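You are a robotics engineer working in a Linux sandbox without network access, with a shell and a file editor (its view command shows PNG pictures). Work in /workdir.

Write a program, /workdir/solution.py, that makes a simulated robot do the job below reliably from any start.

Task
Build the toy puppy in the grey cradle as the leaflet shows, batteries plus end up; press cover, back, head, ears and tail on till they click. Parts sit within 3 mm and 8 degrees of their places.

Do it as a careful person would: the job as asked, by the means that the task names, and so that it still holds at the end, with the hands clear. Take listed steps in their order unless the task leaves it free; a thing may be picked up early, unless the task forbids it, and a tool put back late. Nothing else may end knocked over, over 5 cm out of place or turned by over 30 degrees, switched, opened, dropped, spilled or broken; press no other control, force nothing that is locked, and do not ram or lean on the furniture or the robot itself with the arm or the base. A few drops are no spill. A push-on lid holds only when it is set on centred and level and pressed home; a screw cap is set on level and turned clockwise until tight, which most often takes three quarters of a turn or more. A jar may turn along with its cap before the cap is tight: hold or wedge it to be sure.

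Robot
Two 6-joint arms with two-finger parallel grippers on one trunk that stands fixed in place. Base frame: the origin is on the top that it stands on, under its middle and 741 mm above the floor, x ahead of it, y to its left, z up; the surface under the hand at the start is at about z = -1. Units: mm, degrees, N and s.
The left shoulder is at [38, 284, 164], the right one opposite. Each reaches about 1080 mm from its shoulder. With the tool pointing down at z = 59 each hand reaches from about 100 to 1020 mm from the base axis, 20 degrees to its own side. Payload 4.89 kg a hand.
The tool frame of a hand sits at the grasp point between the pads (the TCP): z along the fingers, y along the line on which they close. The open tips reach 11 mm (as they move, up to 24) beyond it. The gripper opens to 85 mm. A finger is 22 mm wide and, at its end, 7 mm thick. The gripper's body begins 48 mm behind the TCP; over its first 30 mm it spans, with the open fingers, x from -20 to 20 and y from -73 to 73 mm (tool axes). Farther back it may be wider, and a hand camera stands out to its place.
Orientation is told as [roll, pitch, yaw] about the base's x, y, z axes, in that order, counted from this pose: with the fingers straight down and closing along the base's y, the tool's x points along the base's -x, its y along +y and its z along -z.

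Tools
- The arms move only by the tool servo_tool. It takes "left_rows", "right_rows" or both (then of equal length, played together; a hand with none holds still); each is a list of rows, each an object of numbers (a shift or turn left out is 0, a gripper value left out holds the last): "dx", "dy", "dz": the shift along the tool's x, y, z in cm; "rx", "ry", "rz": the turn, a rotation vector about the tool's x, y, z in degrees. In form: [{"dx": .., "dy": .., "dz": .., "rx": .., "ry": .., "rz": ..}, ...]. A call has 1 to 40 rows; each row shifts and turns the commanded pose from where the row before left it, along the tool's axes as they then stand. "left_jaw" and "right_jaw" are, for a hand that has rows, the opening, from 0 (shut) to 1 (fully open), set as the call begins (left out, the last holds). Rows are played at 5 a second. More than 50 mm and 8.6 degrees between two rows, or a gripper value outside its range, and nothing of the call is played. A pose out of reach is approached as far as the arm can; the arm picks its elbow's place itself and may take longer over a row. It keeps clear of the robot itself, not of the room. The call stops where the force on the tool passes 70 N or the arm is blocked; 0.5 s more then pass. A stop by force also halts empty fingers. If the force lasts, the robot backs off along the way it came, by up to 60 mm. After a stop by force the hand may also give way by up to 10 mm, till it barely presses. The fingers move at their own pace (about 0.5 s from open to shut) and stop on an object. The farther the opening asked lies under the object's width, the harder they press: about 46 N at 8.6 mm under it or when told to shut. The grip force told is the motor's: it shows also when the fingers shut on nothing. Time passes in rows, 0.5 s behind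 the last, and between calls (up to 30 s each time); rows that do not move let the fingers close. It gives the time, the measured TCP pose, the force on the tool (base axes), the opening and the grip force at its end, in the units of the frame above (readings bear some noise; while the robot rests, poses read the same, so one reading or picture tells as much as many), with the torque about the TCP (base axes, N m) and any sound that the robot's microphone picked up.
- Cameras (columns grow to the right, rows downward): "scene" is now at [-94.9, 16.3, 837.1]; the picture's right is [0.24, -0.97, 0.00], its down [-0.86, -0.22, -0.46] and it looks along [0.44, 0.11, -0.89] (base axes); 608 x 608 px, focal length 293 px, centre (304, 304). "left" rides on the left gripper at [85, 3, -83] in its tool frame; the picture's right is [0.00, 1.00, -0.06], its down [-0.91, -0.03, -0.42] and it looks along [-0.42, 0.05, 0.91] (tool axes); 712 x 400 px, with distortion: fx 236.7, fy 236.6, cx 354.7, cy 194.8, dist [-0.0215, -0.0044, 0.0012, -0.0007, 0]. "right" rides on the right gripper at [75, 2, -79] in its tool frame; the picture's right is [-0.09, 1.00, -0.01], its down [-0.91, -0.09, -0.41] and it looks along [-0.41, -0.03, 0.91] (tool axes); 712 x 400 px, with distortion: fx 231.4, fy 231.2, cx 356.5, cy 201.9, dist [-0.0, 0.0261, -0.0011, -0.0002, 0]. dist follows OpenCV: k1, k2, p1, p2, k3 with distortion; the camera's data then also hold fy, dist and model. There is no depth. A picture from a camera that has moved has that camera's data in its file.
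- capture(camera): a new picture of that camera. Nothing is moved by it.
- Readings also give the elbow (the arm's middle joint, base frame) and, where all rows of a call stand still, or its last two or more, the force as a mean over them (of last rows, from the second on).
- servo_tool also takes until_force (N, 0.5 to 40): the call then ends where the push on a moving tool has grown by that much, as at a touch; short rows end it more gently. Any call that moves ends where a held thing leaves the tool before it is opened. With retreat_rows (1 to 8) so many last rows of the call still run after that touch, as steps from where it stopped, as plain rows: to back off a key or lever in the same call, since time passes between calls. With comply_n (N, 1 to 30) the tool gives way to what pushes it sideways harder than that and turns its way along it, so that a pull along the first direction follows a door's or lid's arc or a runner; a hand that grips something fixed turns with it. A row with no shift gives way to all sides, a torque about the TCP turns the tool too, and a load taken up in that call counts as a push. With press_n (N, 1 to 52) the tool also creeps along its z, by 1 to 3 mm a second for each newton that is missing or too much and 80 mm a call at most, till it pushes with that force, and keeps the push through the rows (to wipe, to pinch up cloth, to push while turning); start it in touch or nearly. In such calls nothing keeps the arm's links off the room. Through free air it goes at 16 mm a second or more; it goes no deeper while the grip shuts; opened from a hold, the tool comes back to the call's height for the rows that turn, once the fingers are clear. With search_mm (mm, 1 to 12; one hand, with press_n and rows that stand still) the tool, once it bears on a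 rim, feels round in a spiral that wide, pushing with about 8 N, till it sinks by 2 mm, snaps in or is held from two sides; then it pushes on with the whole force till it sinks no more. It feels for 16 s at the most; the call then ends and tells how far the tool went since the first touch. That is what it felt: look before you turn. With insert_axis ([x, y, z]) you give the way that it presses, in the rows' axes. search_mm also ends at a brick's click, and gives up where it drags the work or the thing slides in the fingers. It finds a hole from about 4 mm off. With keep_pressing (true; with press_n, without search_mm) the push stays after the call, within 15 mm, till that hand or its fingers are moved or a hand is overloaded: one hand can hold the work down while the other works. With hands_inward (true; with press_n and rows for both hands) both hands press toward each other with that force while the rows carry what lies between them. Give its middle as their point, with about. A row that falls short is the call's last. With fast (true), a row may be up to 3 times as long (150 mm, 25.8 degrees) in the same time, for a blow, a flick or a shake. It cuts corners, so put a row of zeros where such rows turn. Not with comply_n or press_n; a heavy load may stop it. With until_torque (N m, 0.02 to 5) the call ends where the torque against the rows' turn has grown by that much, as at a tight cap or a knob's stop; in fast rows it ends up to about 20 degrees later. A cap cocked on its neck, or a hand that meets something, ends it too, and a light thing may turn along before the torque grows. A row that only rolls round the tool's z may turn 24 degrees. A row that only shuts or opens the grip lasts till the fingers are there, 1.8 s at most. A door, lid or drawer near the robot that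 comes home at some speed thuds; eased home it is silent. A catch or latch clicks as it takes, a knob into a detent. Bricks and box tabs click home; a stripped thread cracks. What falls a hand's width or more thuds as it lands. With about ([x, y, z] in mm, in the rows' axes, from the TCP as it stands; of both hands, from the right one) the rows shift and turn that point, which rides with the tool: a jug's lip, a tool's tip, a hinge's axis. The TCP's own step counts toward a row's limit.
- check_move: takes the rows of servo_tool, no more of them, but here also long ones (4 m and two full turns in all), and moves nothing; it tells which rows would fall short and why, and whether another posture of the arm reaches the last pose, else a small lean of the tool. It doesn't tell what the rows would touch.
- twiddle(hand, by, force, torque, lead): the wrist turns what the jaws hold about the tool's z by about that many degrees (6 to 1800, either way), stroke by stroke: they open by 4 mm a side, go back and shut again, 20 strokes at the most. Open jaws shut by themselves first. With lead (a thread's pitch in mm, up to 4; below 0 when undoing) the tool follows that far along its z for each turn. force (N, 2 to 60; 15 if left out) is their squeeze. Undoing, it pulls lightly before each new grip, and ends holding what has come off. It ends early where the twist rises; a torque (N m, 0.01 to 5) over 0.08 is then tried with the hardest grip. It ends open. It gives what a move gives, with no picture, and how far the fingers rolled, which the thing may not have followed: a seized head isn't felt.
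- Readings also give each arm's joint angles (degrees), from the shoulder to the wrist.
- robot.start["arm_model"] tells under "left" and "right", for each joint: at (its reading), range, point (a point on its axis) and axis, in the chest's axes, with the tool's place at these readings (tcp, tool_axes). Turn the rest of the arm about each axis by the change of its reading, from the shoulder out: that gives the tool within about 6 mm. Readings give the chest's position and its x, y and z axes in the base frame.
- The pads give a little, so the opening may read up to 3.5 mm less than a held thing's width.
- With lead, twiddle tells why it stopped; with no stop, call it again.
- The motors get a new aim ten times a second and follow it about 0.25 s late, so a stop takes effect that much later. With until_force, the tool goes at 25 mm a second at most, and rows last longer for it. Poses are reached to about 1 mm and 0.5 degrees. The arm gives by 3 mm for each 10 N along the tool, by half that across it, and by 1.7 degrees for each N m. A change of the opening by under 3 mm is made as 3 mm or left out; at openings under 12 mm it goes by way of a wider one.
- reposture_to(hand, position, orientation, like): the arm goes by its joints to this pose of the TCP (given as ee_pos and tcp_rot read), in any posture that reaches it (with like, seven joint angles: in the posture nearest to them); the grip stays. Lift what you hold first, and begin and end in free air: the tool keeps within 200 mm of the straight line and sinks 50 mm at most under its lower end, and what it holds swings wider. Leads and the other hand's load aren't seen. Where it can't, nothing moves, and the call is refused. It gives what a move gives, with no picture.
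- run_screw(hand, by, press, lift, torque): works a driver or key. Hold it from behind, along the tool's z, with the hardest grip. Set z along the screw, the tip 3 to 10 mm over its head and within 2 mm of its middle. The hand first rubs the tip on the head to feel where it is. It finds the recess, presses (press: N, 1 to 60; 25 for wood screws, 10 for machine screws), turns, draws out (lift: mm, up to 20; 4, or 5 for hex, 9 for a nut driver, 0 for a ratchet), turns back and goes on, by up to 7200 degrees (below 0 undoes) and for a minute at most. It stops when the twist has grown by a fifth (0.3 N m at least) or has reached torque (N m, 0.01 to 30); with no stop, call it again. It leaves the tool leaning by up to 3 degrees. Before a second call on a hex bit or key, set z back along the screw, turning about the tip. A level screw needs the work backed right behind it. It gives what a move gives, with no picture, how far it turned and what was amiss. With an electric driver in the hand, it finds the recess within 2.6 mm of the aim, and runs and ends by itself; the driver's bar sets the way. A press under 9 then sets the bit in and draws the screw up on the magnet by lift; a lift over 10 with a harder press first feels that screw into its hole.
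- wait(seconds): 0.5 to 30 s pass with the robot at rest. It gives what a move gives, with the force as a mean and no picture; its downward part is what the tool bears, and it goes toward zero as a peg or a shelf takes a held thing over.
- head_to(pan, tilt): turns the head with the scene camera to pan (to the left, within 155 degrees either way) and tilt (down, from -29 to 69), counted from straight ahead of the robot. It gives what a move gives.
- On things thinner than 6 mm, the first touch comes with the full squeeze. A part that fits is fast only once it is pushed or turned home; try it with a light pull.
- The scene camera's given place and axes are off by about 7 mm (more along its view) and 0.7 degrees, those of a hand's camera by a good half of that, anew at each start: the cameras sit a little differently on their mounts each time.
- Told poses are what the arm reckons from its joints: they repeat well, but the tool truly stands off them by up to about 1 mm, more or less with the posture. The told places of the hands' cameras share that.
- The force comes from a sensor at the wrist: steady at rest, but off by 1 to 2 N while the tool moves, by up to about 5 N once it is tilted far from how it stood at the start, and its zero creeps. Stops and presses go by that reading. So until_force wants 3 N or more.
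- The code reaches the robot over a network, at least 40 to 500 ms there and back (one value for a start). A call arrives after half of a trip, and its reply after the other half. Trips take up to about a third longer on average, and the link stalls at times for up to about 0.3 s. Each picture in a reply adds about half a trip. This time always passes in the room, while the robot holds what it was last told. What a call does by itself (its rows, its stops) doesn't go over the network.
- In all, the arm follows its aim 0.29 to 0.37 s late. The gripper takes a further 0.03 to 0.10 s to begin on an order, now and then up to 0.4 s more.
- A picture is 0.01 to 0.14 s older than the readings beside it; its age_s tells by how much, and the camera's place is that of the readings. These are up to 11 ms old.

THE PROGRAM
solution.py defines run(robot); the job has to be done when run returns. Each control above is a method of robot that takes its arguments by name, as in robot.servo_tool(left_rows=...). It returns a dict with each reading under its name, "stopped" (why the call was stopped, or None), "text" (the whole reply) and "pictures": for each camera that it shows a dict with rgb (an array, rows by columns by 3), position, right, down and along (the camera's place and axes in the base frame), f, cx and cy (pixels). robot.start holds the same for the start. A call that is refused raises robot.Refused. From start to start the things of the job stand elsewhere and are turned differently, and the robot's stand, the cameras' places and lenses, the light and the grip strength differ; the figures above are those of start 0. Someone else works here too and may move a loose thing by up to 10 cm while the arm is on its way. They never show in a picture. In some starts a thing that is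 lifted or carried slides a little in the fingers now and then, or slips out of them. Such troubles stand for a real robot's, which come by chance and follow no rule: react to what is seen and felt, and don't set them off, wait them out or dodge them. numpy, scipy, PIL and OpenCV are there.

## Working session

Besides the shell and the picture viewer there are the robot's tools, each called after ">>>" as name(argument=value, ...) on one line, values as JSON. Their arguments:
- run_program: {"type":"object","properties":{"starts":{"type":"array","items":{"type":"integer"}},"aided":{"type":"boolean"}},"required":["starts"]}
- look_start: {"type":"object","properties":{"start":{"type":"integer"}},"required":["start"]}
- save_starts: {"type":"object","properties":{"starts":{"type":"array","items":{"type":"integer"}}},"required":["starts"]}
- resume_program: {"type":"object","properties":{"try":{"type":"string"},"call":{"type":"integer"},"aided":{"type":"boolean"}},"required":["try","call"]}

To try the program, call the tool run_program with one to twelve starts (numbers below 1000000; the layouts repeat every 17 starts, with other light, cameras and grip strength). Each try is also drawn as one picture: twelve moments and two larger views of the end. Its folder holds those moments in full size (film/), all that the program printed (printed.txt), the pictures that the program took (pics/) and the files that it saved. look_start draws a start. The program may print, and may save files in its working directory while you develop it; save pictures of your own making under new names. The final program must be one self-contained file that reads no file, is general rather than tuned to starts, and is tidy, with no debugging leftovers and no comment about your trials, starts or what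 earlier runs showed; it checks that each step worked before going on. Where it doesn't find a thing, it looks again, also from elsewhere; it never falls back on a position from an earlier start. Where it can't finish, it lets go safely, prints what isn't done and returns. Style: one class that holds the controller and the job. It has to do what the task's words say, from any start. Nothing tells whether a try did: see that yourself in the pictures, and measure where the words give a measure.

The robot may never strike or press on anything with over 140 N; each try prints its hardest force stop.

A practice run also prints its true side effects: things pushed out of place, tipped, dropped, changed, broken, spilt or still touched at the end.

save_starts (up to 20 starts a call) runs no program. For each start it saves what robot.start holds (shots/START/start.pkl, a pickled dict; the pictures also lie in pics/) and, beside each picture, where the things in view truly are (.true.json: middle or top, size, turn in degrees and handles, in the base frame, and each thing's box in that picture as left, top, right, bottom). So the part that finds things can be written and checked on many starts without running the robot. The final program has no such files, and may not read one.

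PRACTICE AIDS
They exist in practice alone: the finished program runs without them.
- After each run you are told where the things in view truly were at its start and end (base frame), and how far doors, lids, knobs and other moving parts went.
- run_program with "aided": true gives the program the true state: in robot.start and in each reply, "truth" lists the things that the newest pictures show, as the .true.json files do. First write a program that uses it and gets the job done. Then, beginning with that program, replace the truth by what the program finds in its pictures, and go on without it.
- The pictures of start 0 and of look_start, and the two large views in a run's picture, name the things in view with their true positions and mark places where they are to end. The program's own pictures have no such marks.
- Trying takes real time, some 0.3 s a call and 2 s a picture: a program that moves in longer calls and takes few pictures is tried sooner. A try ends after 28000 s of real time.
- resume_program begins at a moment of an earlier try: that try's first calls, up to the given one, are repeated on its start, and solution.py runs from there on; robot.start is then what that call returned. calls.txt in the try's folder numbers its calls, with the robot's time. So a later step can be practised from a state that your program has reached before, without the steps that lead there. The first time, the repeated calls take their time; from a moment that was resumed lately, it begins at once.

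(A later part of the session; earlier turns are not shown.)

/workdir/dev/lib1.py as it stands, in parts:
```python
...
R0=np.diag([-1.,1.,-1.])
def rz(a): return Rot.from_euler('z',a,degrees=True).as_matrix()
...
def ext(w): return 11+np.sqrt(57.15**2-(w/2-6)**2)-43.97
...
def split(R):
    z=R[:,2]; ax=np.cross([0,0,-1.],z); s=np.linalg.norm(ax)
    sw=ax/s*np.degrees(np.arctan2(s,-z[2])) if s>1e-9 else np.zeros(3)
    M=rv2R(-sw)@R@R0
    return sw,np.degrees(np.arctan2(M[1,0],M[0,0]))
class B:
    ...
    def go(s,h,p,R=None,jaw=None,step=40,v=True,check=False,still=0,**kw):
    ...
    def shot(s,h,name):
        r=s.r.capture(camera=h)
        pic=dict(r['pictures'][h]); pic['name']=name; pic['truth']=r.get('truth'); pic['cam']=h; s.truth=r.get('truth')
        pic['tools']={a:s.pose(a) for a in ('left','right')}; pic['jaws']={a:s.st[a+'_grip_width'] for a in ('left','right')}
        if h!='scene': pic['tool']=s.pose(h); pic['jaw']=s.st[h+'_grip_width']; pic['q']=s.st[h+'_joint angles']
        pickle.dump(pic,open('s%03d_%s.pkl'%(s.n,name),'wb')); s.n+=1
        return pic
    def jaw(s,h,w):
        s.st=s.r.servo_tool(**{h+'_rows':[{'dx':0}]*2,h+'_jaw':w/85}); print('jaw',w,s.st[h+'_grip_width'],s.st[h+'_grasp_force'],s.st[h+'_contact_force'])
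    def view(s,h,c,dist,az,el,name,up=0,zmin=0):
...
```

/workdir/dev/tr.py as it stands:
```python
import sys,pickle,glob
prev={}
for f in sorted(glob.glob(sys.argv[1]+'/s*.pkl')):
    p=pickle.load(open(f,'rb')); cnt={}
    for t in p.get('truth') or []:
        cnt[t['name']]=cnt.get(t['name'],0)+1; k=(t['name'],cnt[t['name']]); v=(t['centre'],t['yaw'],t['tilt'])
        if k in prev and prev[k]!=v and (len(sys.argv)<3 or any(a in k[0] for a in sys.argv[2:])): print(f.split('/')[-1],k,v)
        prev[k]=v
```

View /workdir/v/a.png

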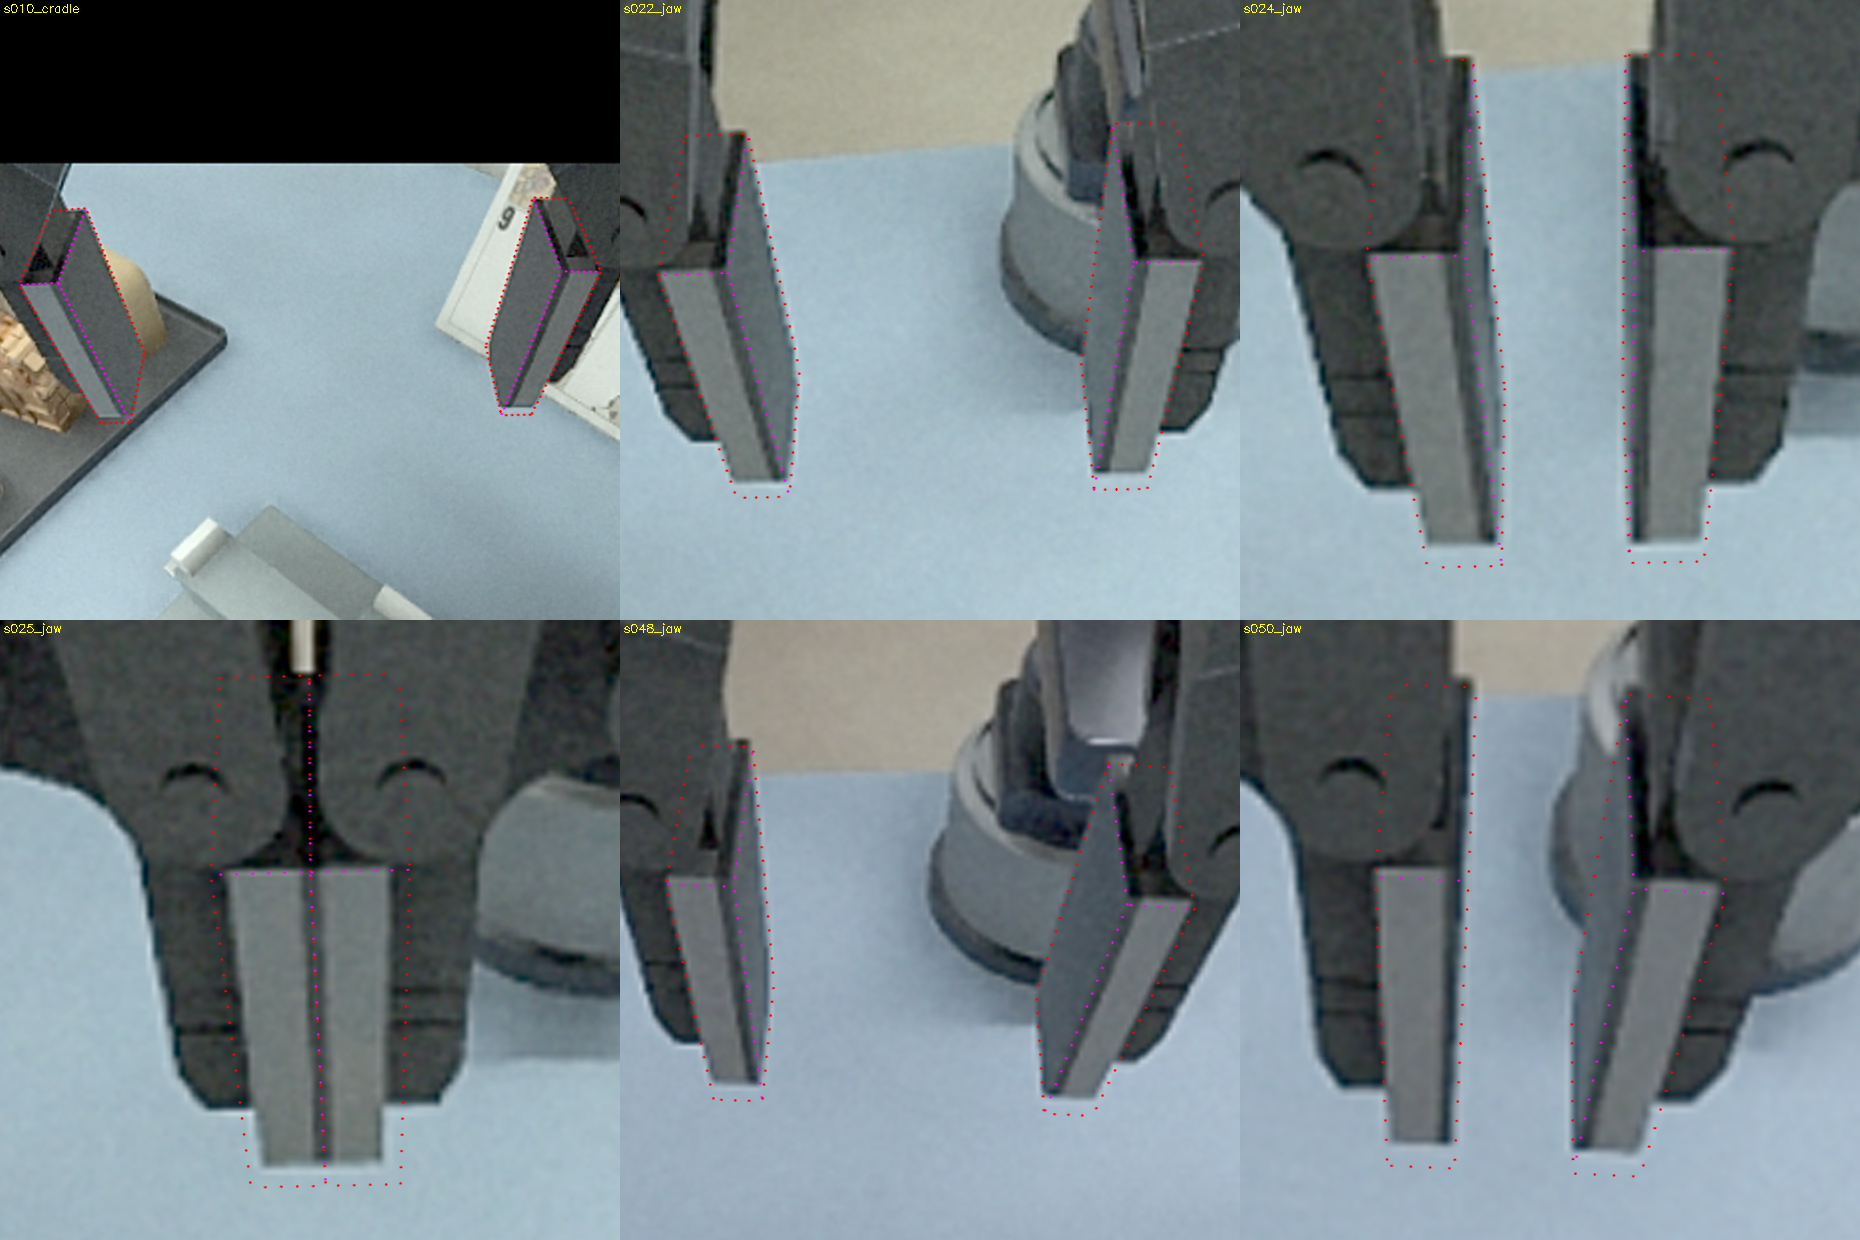

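```bash
cd /workdir; cat dev/lib1.py > solution.py; cat >> solution.py <<'EOF'
def run(robot):
    b=B(robot); t0=time.time()
    C=np.array([309.5,-73.9,38.6]); CY=94.7
    b.go('left',[400,0,380],R0); b.go('left',[300,300,600],rz(-20)@R0); b.go('left',[130,240,620],rz(-45)@R0); b.go('left',[20,240,620],rz(-70)@R0)
    h='right'
    b.go(h,[400,-600,350],R0); b.go(h,[400,-100,300],R0)
    jobs=[('green battery',0,0,32,30,0,0),('left leg',1,0,55,40,0,0),('red collar',0,0,2,50,0,0),('battery cover',0,90,5,38,0,0),('brown ear',1,90,5,30,0,0),('puppy tail',0,0,3,35,0,0),('puppy head',0,0,10,75,11,0),('tested gearbox',0,90,45,60,0,0),('back shell',0,0,30,80,0,0),('belly shell',0,0,18,80,0,0)]
    for name,i,dy,tip,op,off,_ in jobs:
        find=lambda:[t for t in b.truth if t['name']==name][i]
        nm=name.split()[-1] if 'shell' not in name else name.split()[0]
        b.truth=robot.start['truth']
        for k in range(2):
            t=find(); c=np.array(t['centre'])+rz(t['yaw'])@[off,0,0]; yaw=(t['yaw']+dy)%180
            if yaw>150: yaw-=180
            R=rz(yaw)@R0
            b.go(h,[c[0],c[1],150],R,jaw=op); b.shot(h,'tray'+nm)
        w=min(t['size'][:2]); dz=tip+ext(w); z=t['foot_top_z'][0]+dz; H=t['size'][2]
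        b.go(h,[c[0],c[1],z],R,step=10,until_force=8)
        b.jaw(h,0); b.shot(h,'grip'+nm)
        b.go(h,[c[0],c[1],z+100],R,step=20); b.shot(h,'lift'+nm)
        b.go(h,C+[0,0,dz+55],rz(CY)@R0,step=30); b.shot(h,'over'+nm)
        if b.st[h+'_grip_width']<3: b.go(h,C+[0,0,180]); continue
        b.go(h,C+[0,0,dz-1],step=3,until_force=4); pp=b.cmd[h][0]
        b.jaw(h,85); b.go(h,C+[0,0,180])
        big=w>38
        for az in (180,135,90,45,0,-45,-90,-125):
            for el,up in ((60,15),(25,15)) if az not in (0,90) else ((88,15),(60,15),(25,15)):
                b.view(h,C+[0,0,H/2],150 if 'shell' in name else 120 if H>50 else 85,az+CY-90,el,'m'+nm,up,zmin=max(C[2]+H+6,62) if el>30 else max(C[2]+H*.9,62))
            b.go(h,b.cmd[h][0]+[0,0,40],v=False)
        b.go(h,C+[0,0,180],rz(CY)@R0,jaw=op)
        if 'belly' in name: break
        b.go(h,pp+[0,0,40]);b.go(h,pp,step=10,until_force=8); b.jaw(h,0); b.go(h,C+[0,0,dz+55],step=20)
        b.go(h,[c[0],c[1],z+100],R,step=30); b.shot(h,'ret'+nm)
        b.go(h,[c[0],c[1],z-1],R,step=5,until_force=4)
        b.jaw(h,op)
        b.go(h,[c[0],c[1],160],R)
    print(time.time()-t0)
EOF
```

```text
(no output)
```

>>> run_program(starts=[14], aided=true)

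```text
start 14: the program ran to its end; ended at 1002 s after 756 calls; force stops 0; side effects: none; picture: runs/009_start14/film.png
truly, at the start (base frame, mm): belly shell middle [211.0, 245.0, 15.0], turned -83.0 degrees; tested gearbox middle [292.0, 225.0, 34.0], turned -158.0 degrees; green battery middle [399.0, -275.0, 20.0], turned 124.0 degrees; green battery middle [443.0, -298.0, 20.0], turned 9.0 degrees; left leg middle [261.0, -352.0, 33.0], turned -69.0 degrees; left leg middle [343.0, -289.0, 33.0], turned -132.0 degrees; right leg middle [297.0, -410.0, 33.0], turned 138.0 degrees; right leg middle [339.0, -368.0, 33.0], turned 178.0 degrees; red collar middle [474.0, -396.0, -1.0], turned 58.0 degrees; battery cover middle [445.0, -356.0, 4.0], turned -50.0 degrees; back shell middle [370.0, 278.0, 37.0], turned 96.0 degrees; puppy head middle [284.0, 345.0, 21.0], turned 93.0 degrees; brown ear middle [308.0, -500.0, 9.0], turned 167.0 degrees; brown ear middle [357.0, -428.0, 9.0], turned 117.0 degrees; puppy tail middle [413.0, -427.0, 18.0], turned 92.0 degrees; puppy leaflet middle [641.0, -137.0, 116.0], turned -89.0 degrees
truly, at the end (base frame, mm): belly shell middle [309.0, -74.0, 60.0], turned -85.0 degrees; tested gearbox middle [302.0, 210.0, 34.0], turned -154.0 degrees; green battery middle [399.0, -275.0, 20.0], turned 124.0 degrees; green battery middle [443.0, -298.0, 20.0], turned 9.0 degrees; left leg middle [261.0, -352.0, 33.0], turned -69.0 degrees; left leg middle [341.0, -287.0, 33.0], turned -132.0 degrees; right leg middle [297.0, -410.0, 33.0], turned 138.0 degrees; right leg middle [340.0, -368.0, 33.0], turned -179.0 degrees; red collar middle [460.0, -422.0, -1.0], turned 59.0 degrees; battery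 cover middle [443.0, -355.0, 4.0], turned -51.0 degrees; back shell middle [368.0, 277.0, 37.0], turned 94.0 degrees; puppy head middle [282.0, 343.0, 21.0], turned 91.0 degrees; brown ear middle [308.0, -500.0, 9.0], turned 167.0 degrees; brown ear middle [359.0, -427.0, 9.0], turned 117.0 degrees; puppy tail middle [411.0, -428.0, 18.0], turned 92.0 degrees; puppy leaflet middle [641.0, -137.0, 116.0], turned -89.0 degrees
[-0.5 -1.3  0.4] [ 0.3  0.3 -0.3] F [-1.5, 0.1, 0.1] w 80.4 stop None t 892.8 
go right [309.5 -73.9 126.7] err [-1.3 -1.   0.8] [ 0.2  0.3 -0.4] F [-0.9, 0.8, 0.6] w 80.4 stop None t 894.2 
go right [309.5 -73.9  86.7] err [-1.  -0.7  1. ] [ 0.2  0.3 -0.4] F [-0.6, 0.6, -0.4] w 80.4 stop None t 896.6 
jaw 0 59.2 47.0 [2.0, 0.1, 2.7]
go right [309.5 -73.9 142.7] err [-0.7 -0.8  0.8] [0.2 0.  0. ] F [-0.9, 0.3, -1.4] w 59.2 stop None t 900.0 
go right [369.  277.  143.1] err [-0.4 -1.1  0.6] [ 0.2  0.1 -0.3] F [-1.0, 0.0, -1.2] w 59.2 stop None t 903.2 
go right [369.  277.   42.1] err [-0.2 -0.6  1.4] [ 0.3  0.  -0.3] F [-1.2, 0.4, -0.7] w 59.2 stop None t 908.5 
jaw 80 80.4 0.1 [-1.0, 0.5, 0.1]
go right [369. 277. 160.] err [-0.3 -1.   1.3] [ 0.3  0.  -0.3] F [-0.8, 0.6, 0.0] w 80.4 stop None t 911.2 
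go right [211. 245. 150.] err [-0.1 -1.2  2.1] [-0.1 -0.2 -0.3] F [-0.8, 0.5, 0.2] w 80.4 stop None t 913.0 
go right [211. 245. 150.] err [ 0.3 -1.1  1.9] [-0.1 -0.  -0.2] F [-0.8, 0.3, 0.1] w 80.4 stop None t 914.3 
go right [211.  245.   31.1] err [-0.3  0.2  5.6] [-0.1 -0.4 -0.1] F [-1.9, 0.3, 1.2] w 80.4 stop stopped in row 12 (right hand): the force on the tool changed by as much as was asked; the commanded pose now lies on the row's line, as far along as the tool got t 920.5 {'stopped in row 12 (right hand)': "the force on the tool changed by as much as was asked; the commanded pose now lies on the row's line, as far along as the tool got"}
jaw 0 59.2 46.8 [-2.0, 0.3, 5.2]
go right [211.  245.  131.1] err [-0.4 -1.1  0.6] [ 0.2 -0.1 -0. ] F [-1.4, -0.2, -1.1] w 59.2 stop None t 924.6 
go right [309.5 -73.9 130.7] err [-0.7 -0.8 -0.6] [ 0.2  0.3 -0.1] F [-1.5, 0.5, -1.0] w 59.2 stop None t 928.1 
go right [309.5 -73.9  74.7] err [-0.2 -0.5 19.1] [ 0.2  0.3 -0.1] F [-1.1, 0.2, -0.2] w 59.2 stop stopped in row 15 (right hand): the force on the tool changed by as much as was asked; the commanded pose now lies on the row's line, as far along as the tool got t 932.2 {'stopped in row 15 (right hand)': "the force on the tool changed by as much as was asked; the commanded pose now lies on the row's line, as far along as the tool got"}
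jaw 85 85.2 0.0 [-1.6, -0.3, 0.2]
go right [309.5 -73.9 218.6] err [-0.9 -0.9  0.6] [ 0.2  0.2 -0.1] F [-1.0, 0.8, -0.5] w 85.2 stop None t 935.2 
unreachable [295.69076752 -93.27548283 142.06521146]
go right [309.5 -73.9 218.6] err [-0.1 -1.2 -0.1] [ 0.1 -0.1 -0. ] F [-0.9, 0.8, 0.1] w 80.4 stop None t 1002.2 
540.2504868507385
```

```bash
cd /workdir; R=$(ls -d runs/*|tail -1); ls $R | grep pkl | sed 's/s[0-9]*_//' | sort | uniq -c | grep " m"; grep -E "left the tool|limit|^jaw 0" $R/printed.txt | cut -c1-220; python3 dev/tr.py $R
```

```text
     17 mback.pkl
     17 mbattery.pkl
     17 mbelly.pkl
     17 mcover.pkl
     17 mear.pkl
     17 mgearbox.pkl
     17 mhead.pkl
     17 mleg.pkl
     17 mtail.pkl
jaw 0 14.4 47.0 [0.2, 0.2, 1.1]
jaw 0 14.4 46.9 [-0.5, 0.3, 0.8]
jaw 0 18.8 46.8 [-0.5, 0.0, 1.3]
jaw 0 18.8 47.0 [-0.8, 0.5, 0.9]
jaw 0 0.0 36.1 [-1.2, 0.4, 1.4]
jaw 0 23.6 46.7 [-0.2, 0.9, 1.2]
jaw 0 23.6 46.6 [-1.2, -0.2, 0.5]
jaw 0 13.2 46.6 [-1.1, 0.2, 1.0]
jaw 0 13.2 46.6 [-0.9, 0.3, 0.9]
jaw 0 18.8 46.4 [-0.6, -0.3, 1.4]
jaw 0 18.8 46.6 [-1.0, 0.5, 1.0]
jaw 0 54.8 46.8 [-0.9, 1.3, 11.0]
jaw 0 54.5 46.2 [-0.7, 0.1, 1.0]
jaw 0 40.8 46.5 [-1.0, 0.2, 0.8]
jaw 0 40.8 47.2 [-1.4, 0.7, 0.4]
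jaw 0 59.2 46.3 [-1.1, 0.0, 0.4]
jaw 0 59.2 47.0 [2.0, 0.1, 2.7]
jaw 0 59.2 46.8 [-2.0, 0.3, 5.2]
s003_liftbattery.pkl ('green battery', 1) ([399.0, -275.0, 120.0], 124.0, 0)
s004_overbattery.pkl ('green battery', 1) ([309.0, -74.0, 118.0], 95.0, 0)
s005_mbattery.pkl ('green battery', 1) ([310.0, -74.0, 65.0], 95.0, 0)
s022_retbattery.pkl ('green battery', 1) ([399.0, -275.0, 120.0], 124.0, 0)
s023_trayleg.pkl ('green battery', 1) ([399.0, -275.0, 20.0], 124.0, 0)
s025_gripleg.pkl ('left leg', 2) ([341.0, -287.0, 34.0], -132.0, 1)
s026_liftleg.pkl ('left leg', 2) ([341.0, -287.0, 134.0], -132.0, 1)
s027_overleg.pkl ('left leg', 2) ([307.0, -74.0, 133.0], -85.0, 1)
s028_mleg.pkl ('left leg', 2) ([308.0, -74.0, 79.0], -85.0, 0)
s045_retleg.pkl ('left leg', 2) ([341.0, -287.0, 132.0], -132.0, 0)
s046_traycollar.pkl ('left leg', 2) ([341.0, -287.0, 33.0], -132.0, 0)
s048_gripcollar.pkl ('red collar', 1) ([468.0, -392.0, -1.0], 58.0, 0)
s048_gripcollar.pkl ('battery cover', 1) ([444.0, -355.0, 4.0], -51.0, 0)
s053_gripcover.pkl ('red collar', 1) ([460.0, -422.0, -1.0], 59.0, 0)
s053_gripcover.pkl ('battery cover', 1) ([443.0, -354.0, 4.0], -51.0, 0)
s054_liftcover.pkl ('battery cover', 1) ([444.0, -354.0, 104.0], -51.0, 0)
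s055_overcover.pkl ('battery cover', 1) ([309.0, -73.0, 105.0], 5.0, 0)
s056_mcover.pkl ('battery cover', 1) ([309.0, -74.0, 49.0], 5.0, 0)
s073_retcover.pkl ('battery cover', 1) ([444.0, -356.0, 103.0], -51.0, 0)
s074_trayear.pkl ('battery cover', 1) ([443.0, -355.0, 4.0], -51.0, 0)
s076_gripear.pkl ('brown ear', 2) ([356.0, -428.0, 9.0], 117.0, 0)
s077_liftear.pkl ('brown ear', 2) ([357.0, -428.0, 109.0], 117.0, 0)
s078_overear.pkl ('brown ear', 2) ([309.0, -73.0, 110.0], -176.0, 0)
s079_mear.pkl ('brown ear', 2) ([309.0, -73.0, 55.0], -176.0, 0)
s096_retear.pkl ('brown ear', 2) ([358.0, -427.0, 109.0], 117.0, 0)
s097_traytail.pkl ('right leg', 2) ([340.0, -368.0, 33.0], -179.0, 0)
s097_traytail.pkl ('brown ear', 2) ([359.0, -427.0, 9.0], 117.0, 0)
s099_griptail.pkl ('puppy tail', 1) ([414.0, -427.0, 18.0], 92.0, 0)
s100_lifttail.pkl ('puppy tail', 1) ([414.0, -427.0, 118.0], 92.0, 0)
s101_overtail.pkl ('puppy tail', 1) ([310.0, -75.0, 119.0], 95.0, 0)
s102_mtail.pkl ('puppy tail', 1) ([309.0, -75.0, 63.0], 95.0, 0)
s119_rettail.pkl ('puppy tail', 1) ([412.0, -428.0, 115.0], 92.0, 0)
s120_trayhead.pkl ('puppy tail', 1) ([411.0, -428.0, 18.0], 92.0, 0)
s122_griphead.pkl ('back shell', 1) ([368.0, 277.0, 37.0], 95.0, 0)
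s122_griphead.pkl ('puppy head', 1) ([285.0, 345.0, 21.0], 92.0, 0)
s123_lifthead.pkl ('puppy head', 1) ([283.0, 344.0, 115.0], 92.0, 1)
s124_overhead.pkl ('puppy head', 1) ([309.0, -86.0, 114.0], 93.0, 1)
s125_mhead.pkl ('puppy head', 1) ([309.0, -86.0, 66.0], 93.0, 0)
s142_rethead.pkl ('puppy head', 1) ([282.0, 343.0, 113.0], 91.0, 0)
s143_traygearbox.pkl ('back shell', 1) ([369.0, 277.0, 37.0], 95.0, 0)
s143_traygearbox.pkl ('puppy head', 1) ([282.0, 343.0, 21.0], 91.0, 0)
s145_gripgearbox.pkl ('tested gearbox', 1) ([291.0, 224.0, 35.0], -157.0, 0)
s146_liftgearbox.pkl ('tested gearbox', 1) ([291.0, 224.0, 134.0], -157.0, 0)
s147_overgearbox.pkl ('tested gearbox', 1) ([308.0, -76.0, 133.0], -174.0, 0)
s148_mgearbox.pkl ('tested gearbox', 1) ([308.0, -75.0, 80.0], -174.0, 0)
s165_retgearbox.pkl ('tested gearbox', 1) ([290.0, 224.0, 135.0], -156.0, 0)
s166_trayback.pkl ('tested gearbox', 1) ([292.0, 223.0, 34.0], -156.0, 0)
s169_liftback.pkl ('back shell', 1) ([370.0, 277.0, 137.0], 95.0, 0)
s170_overback.pkl ('back shell', 1) ([308.0, -74.0, 136.0], 94.0, 0)
s171_mback.pkl ('back shell', 1) ([309.0, -73.0, 82.0], 94.0, 0)
s188_retback.pkl ('back shell', 1) ([368.0, 277.0, 137.0], 94.0, 0)
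s189_traybelly.pkl ('back shell', 1) ([368.0, 278.0, 37.0], 94.0, 0)
s191_gripbelly.pkl ('belly shell', 1) ([211.0, 244.0, 15.0], -83.0, 0)
s191_gripbelly.pkl ('tested gearbox', 1) ([302.0, 210.0, 34.0], -154.0, 0)
s191_gripbelly.pkl ('back shell', 1) ([368.0, 277.0, 37.0], 94.0, 0)
s192_liftbelly.pkl ('belly shell', 1) ([210.0, 244.0, 107.0], -83.0, 0)
s193_overbelly.pkl ('belly shell', 1) ([309.0, -75.0, 106.0], -86.0, 1)
s194_mbelly.pkl ('belly shell', 1) ([309.0, -74.0, 60.0], -85.0, 0)
```

```bash
cd /workdir && ls && ls dev runs && cat dev/lib1.py
```

```text
dev
pics
runs
shots
solution.py
start0
v
dev:
c14.pk
feas.py
fitreach.py
lib0.py
lib1.py
mont.py
t1.py
t2.py
t3.py
tr.py
vis0.py

runs:
002_start1
003_start0
004_start0
006_start0
007_start0
008_start14
009_start14
import numpy as np, cv2, pickle, time, os, sys
from scipy.spatial.transform import Rotation as Rot
R0=np.diag([-1.,1.,-1.])
def rz(a): return Rot.from_euler('z',a,degrees=True).as_matrix()
def ry(a): return Rot.from_euler('y',a,degrees=True).as_matrix()
def rx(a): return Rot.from_euler('x',a,degrees=True).as_matrix()
def rv2R(v): return Rot.from_rotvec(v,degrees=True).as_matrix()
def R2rv(R): return Rot.from_matrix(R).as_rotvec(degrees=True)
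def wrap(a): return (a+180)%360-180
def ext(w): return 11+np.sqrt(57.15**2-(w/2-6)**2)-43.97
def ik(h,p,R):
    m=np.array([1,1. if h=='left' else -1,1]); p=p*m; x=R[:,0]*m; z=R[:,2]*m
    B=np.array([60,420,164.]); W2=p-242*z; d=W2-B; r=np.hypot(*d[:2])
    if r<134: return None
    a=np.arctan2(d[1],d[0])+np.arcsin(134/r); u=np.array([np.cos(a),np.sin(a),0]); n=np.array([u[1],-u[0],0])
    w=np.cross(n,z); w/=np.linalg.norm(w); W1=W2-100*w; X,Z=(W1-B)@u,(W1-B)[2]; L=np.hypot(X,Z)
    c=(L*L-425**2-392**2)/(2*425*392)
    if abs(c)>1: return None
    q3=np.arccos(c); q1=np.arctan2(X,Z)-np.arctan2(392*np.sin(q3),425+392*c)
    q4=q1+q3+np.pi/2-np.arctan2(w@u,w[2]); q5=np.arccos(z@n); q6=np.arctan2(-x@np.cross(w,z),-x@w)
    return np.degrees([-a,q1,q3,q4,q5,q6])
def split(R):
    z=R[:,2]; ax=np.cross([0,0,-1.],z); s=np.linalg.norm(ax)
    sw=ax/s*np.degrees(np.arctan2(s,-z[2])) if s>1e-9 else np.zeros(3)
    M=rv2R(-sw)@R@R0
    return sw,np.degrees(np.arctan2(M[1,0],M[0,0]))
class B:
    def __init__(s,robot):
        s.r=robot; s.st=robot.start; s.n=0
        if 'left_ee_pos' not in s.st: s.st=robot.wait(seconds=0.5)
        s.cmd={h:s.pose(h) for h in('left','right')}
    def pose(s,h):
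        return np.array(s.st[h+'_ee_pos'],float), Rot.from_euler('xyz',s.st[h+'_tcp_rot'],degrees=True).as_matrix()@R0
    def rows(s,h,p,R,step=40,rstep=8):
        p0,Ra=s.cmd[h]; s0,y0=split(Ra); s1,y1=split(R); q0,q1=ik(h,p0,Ra),ik(h,p,R)
        if q1 is None or abs(q1[5])>172 or q1[2]>155 or not 20<q1[4]<160: return None
        g=((q1[5]-q1[0])-(q0[5]-q0[0]))*(1 if h=='left' else -1); y1=y0+g+wrap(y1-y0-g)
        n=int(max(1,np.ceil(np.linalg.norm(p-p0)/step),np.ceil((np.hypot(np.linalg.norm(s1-s0),y1-y0)+.3*np.linalg.norm(s1-s0))/rstep)))
        out=[]
        for i in range(1,n+1):
            Rb=rv2R(s0+(s1-s0)*i/n)@rz(y0+(y1-y0)*i/n)@R0
            out.append(dict(zip(('dx','dy','dz','rx','ry','rz'),map(float,[*(Ra.T@(p-p0)/n/10),*R2rv(Ra.T@Rb)])))); Ra=Rb
        return out
    def go(s,h,p,R=None,jaw=None,step=40,v=True,check=False,still=0,**kw):
        p=np.array(p,float)
        if R is None: R=s.cmd[h][1]
        rows=s.rows(h,p,R,step)
        if rows is None or (check and len(rows)<=40 and 'every row' not in s.r.check_move(**{h+'_rows':rows})['text']): print('unreachable',p); return None
        rows+=[{'dx':0}]*still
        if jaw is not None: kw[h+'_jaw']=jaw/85
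        for i in range(0,len(rows),40):
            s.st=s.r.servo_tool(**{h+'_rows':rows[i:i+40]},**kw)
            if s.st['stopped']: break
        p1,R1=s.pose(h); p0=s.cmd[h][0]
        if s.st['stopped'] and "row's line" in s.st['stopped']:
            u=(p-p0)/np.linalg.norm(p-p0); s.cmd[h]=(p0+u*((p1-p0)@u),R)
        elif s.st['stopped'] or 'press_n' in kw or (np.linalg.norm(p1-p)>3 and np.linalg.norm(s.st[h+'_contact_force'])<4): s.cmd[h]=(p1,R1)
        else: s.cmd[h]=(p,R)
        ex={k:v for k,v in s.st.items() if not k.startswith(('left_','right_','chest','head','left joints','right joints')) and k not in('text','time','truth','pictures','stopped')}
        if v: print('go',h,p.round(1),'err',(p1-p).round(1),R2rv(R1@R.T).round(1),'F',s.st[h+'_contact_force'],'w',s.st[h+'_grip_width'],'stop',s.st['stopped'],'t',s.st['time'],ex or '')
        return s.st
    def shot(s,h,name):
        r=s.r.capture(camera=h)
        pic=dict(r['pictures'][h]); pic['name']=name; pic['truth']=r.get('truth'); pic['cam']=h; s.truth=r.get('truth')
        pic['tools']={a:s.pose(a) for a in ('left','right')}; pic['jaws']={a:s.st[a+'_grip_width'] for a in ('left','right')}
        if h!='scene': pic['tool']=s.pose(h); pic['jaw']=s.st[h+'_grip_width']; pic['q']=s.st[h+'_joint angles']
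        pickle.dump(pic,open('s%03d_%s.pkl'%(s.n,name),'wb')); s.n+=1
        return pic
    def jaw(s,h,w):
        s.st=s.r.servo_tool(**{h+'_rows':[{'dx':0}]*2,h+'_jaw':w/85}); print('jaw',w,s.st[h+'_grip_width'],s.st[h+'_grasp_force'],s.st[h+'_contact_force'])
    def view(s,h,c,dist,az,el,name,up=0,zmin=0):
        R=rz(az)@ry(el-65-up)@R0
        while True:
            p=np.array(c)-dist*(rz(az)@ry(el))[:,0]-R@[80,2,-81]
            if (p+R[:,2]*15)[2]-8>=zmin and (p+R@[80,2,-81])[2]-35>=zmin: break
            dist+=3
        if s.go(h,p,R,check=True,still=1,v=False) is not None:
            if s.st['stopped']: print(s.st['stopped'])
            return s.shot(h,name)
def ray(pic,u,v,z):
    d=pic['along']+pic['right']*(u-pic['cx'])/pic['f']+pic['down']*(v-pic['cy'])/pic['f']
    return pic['position']+d*(z-pic['position'][2])/d[2]
```

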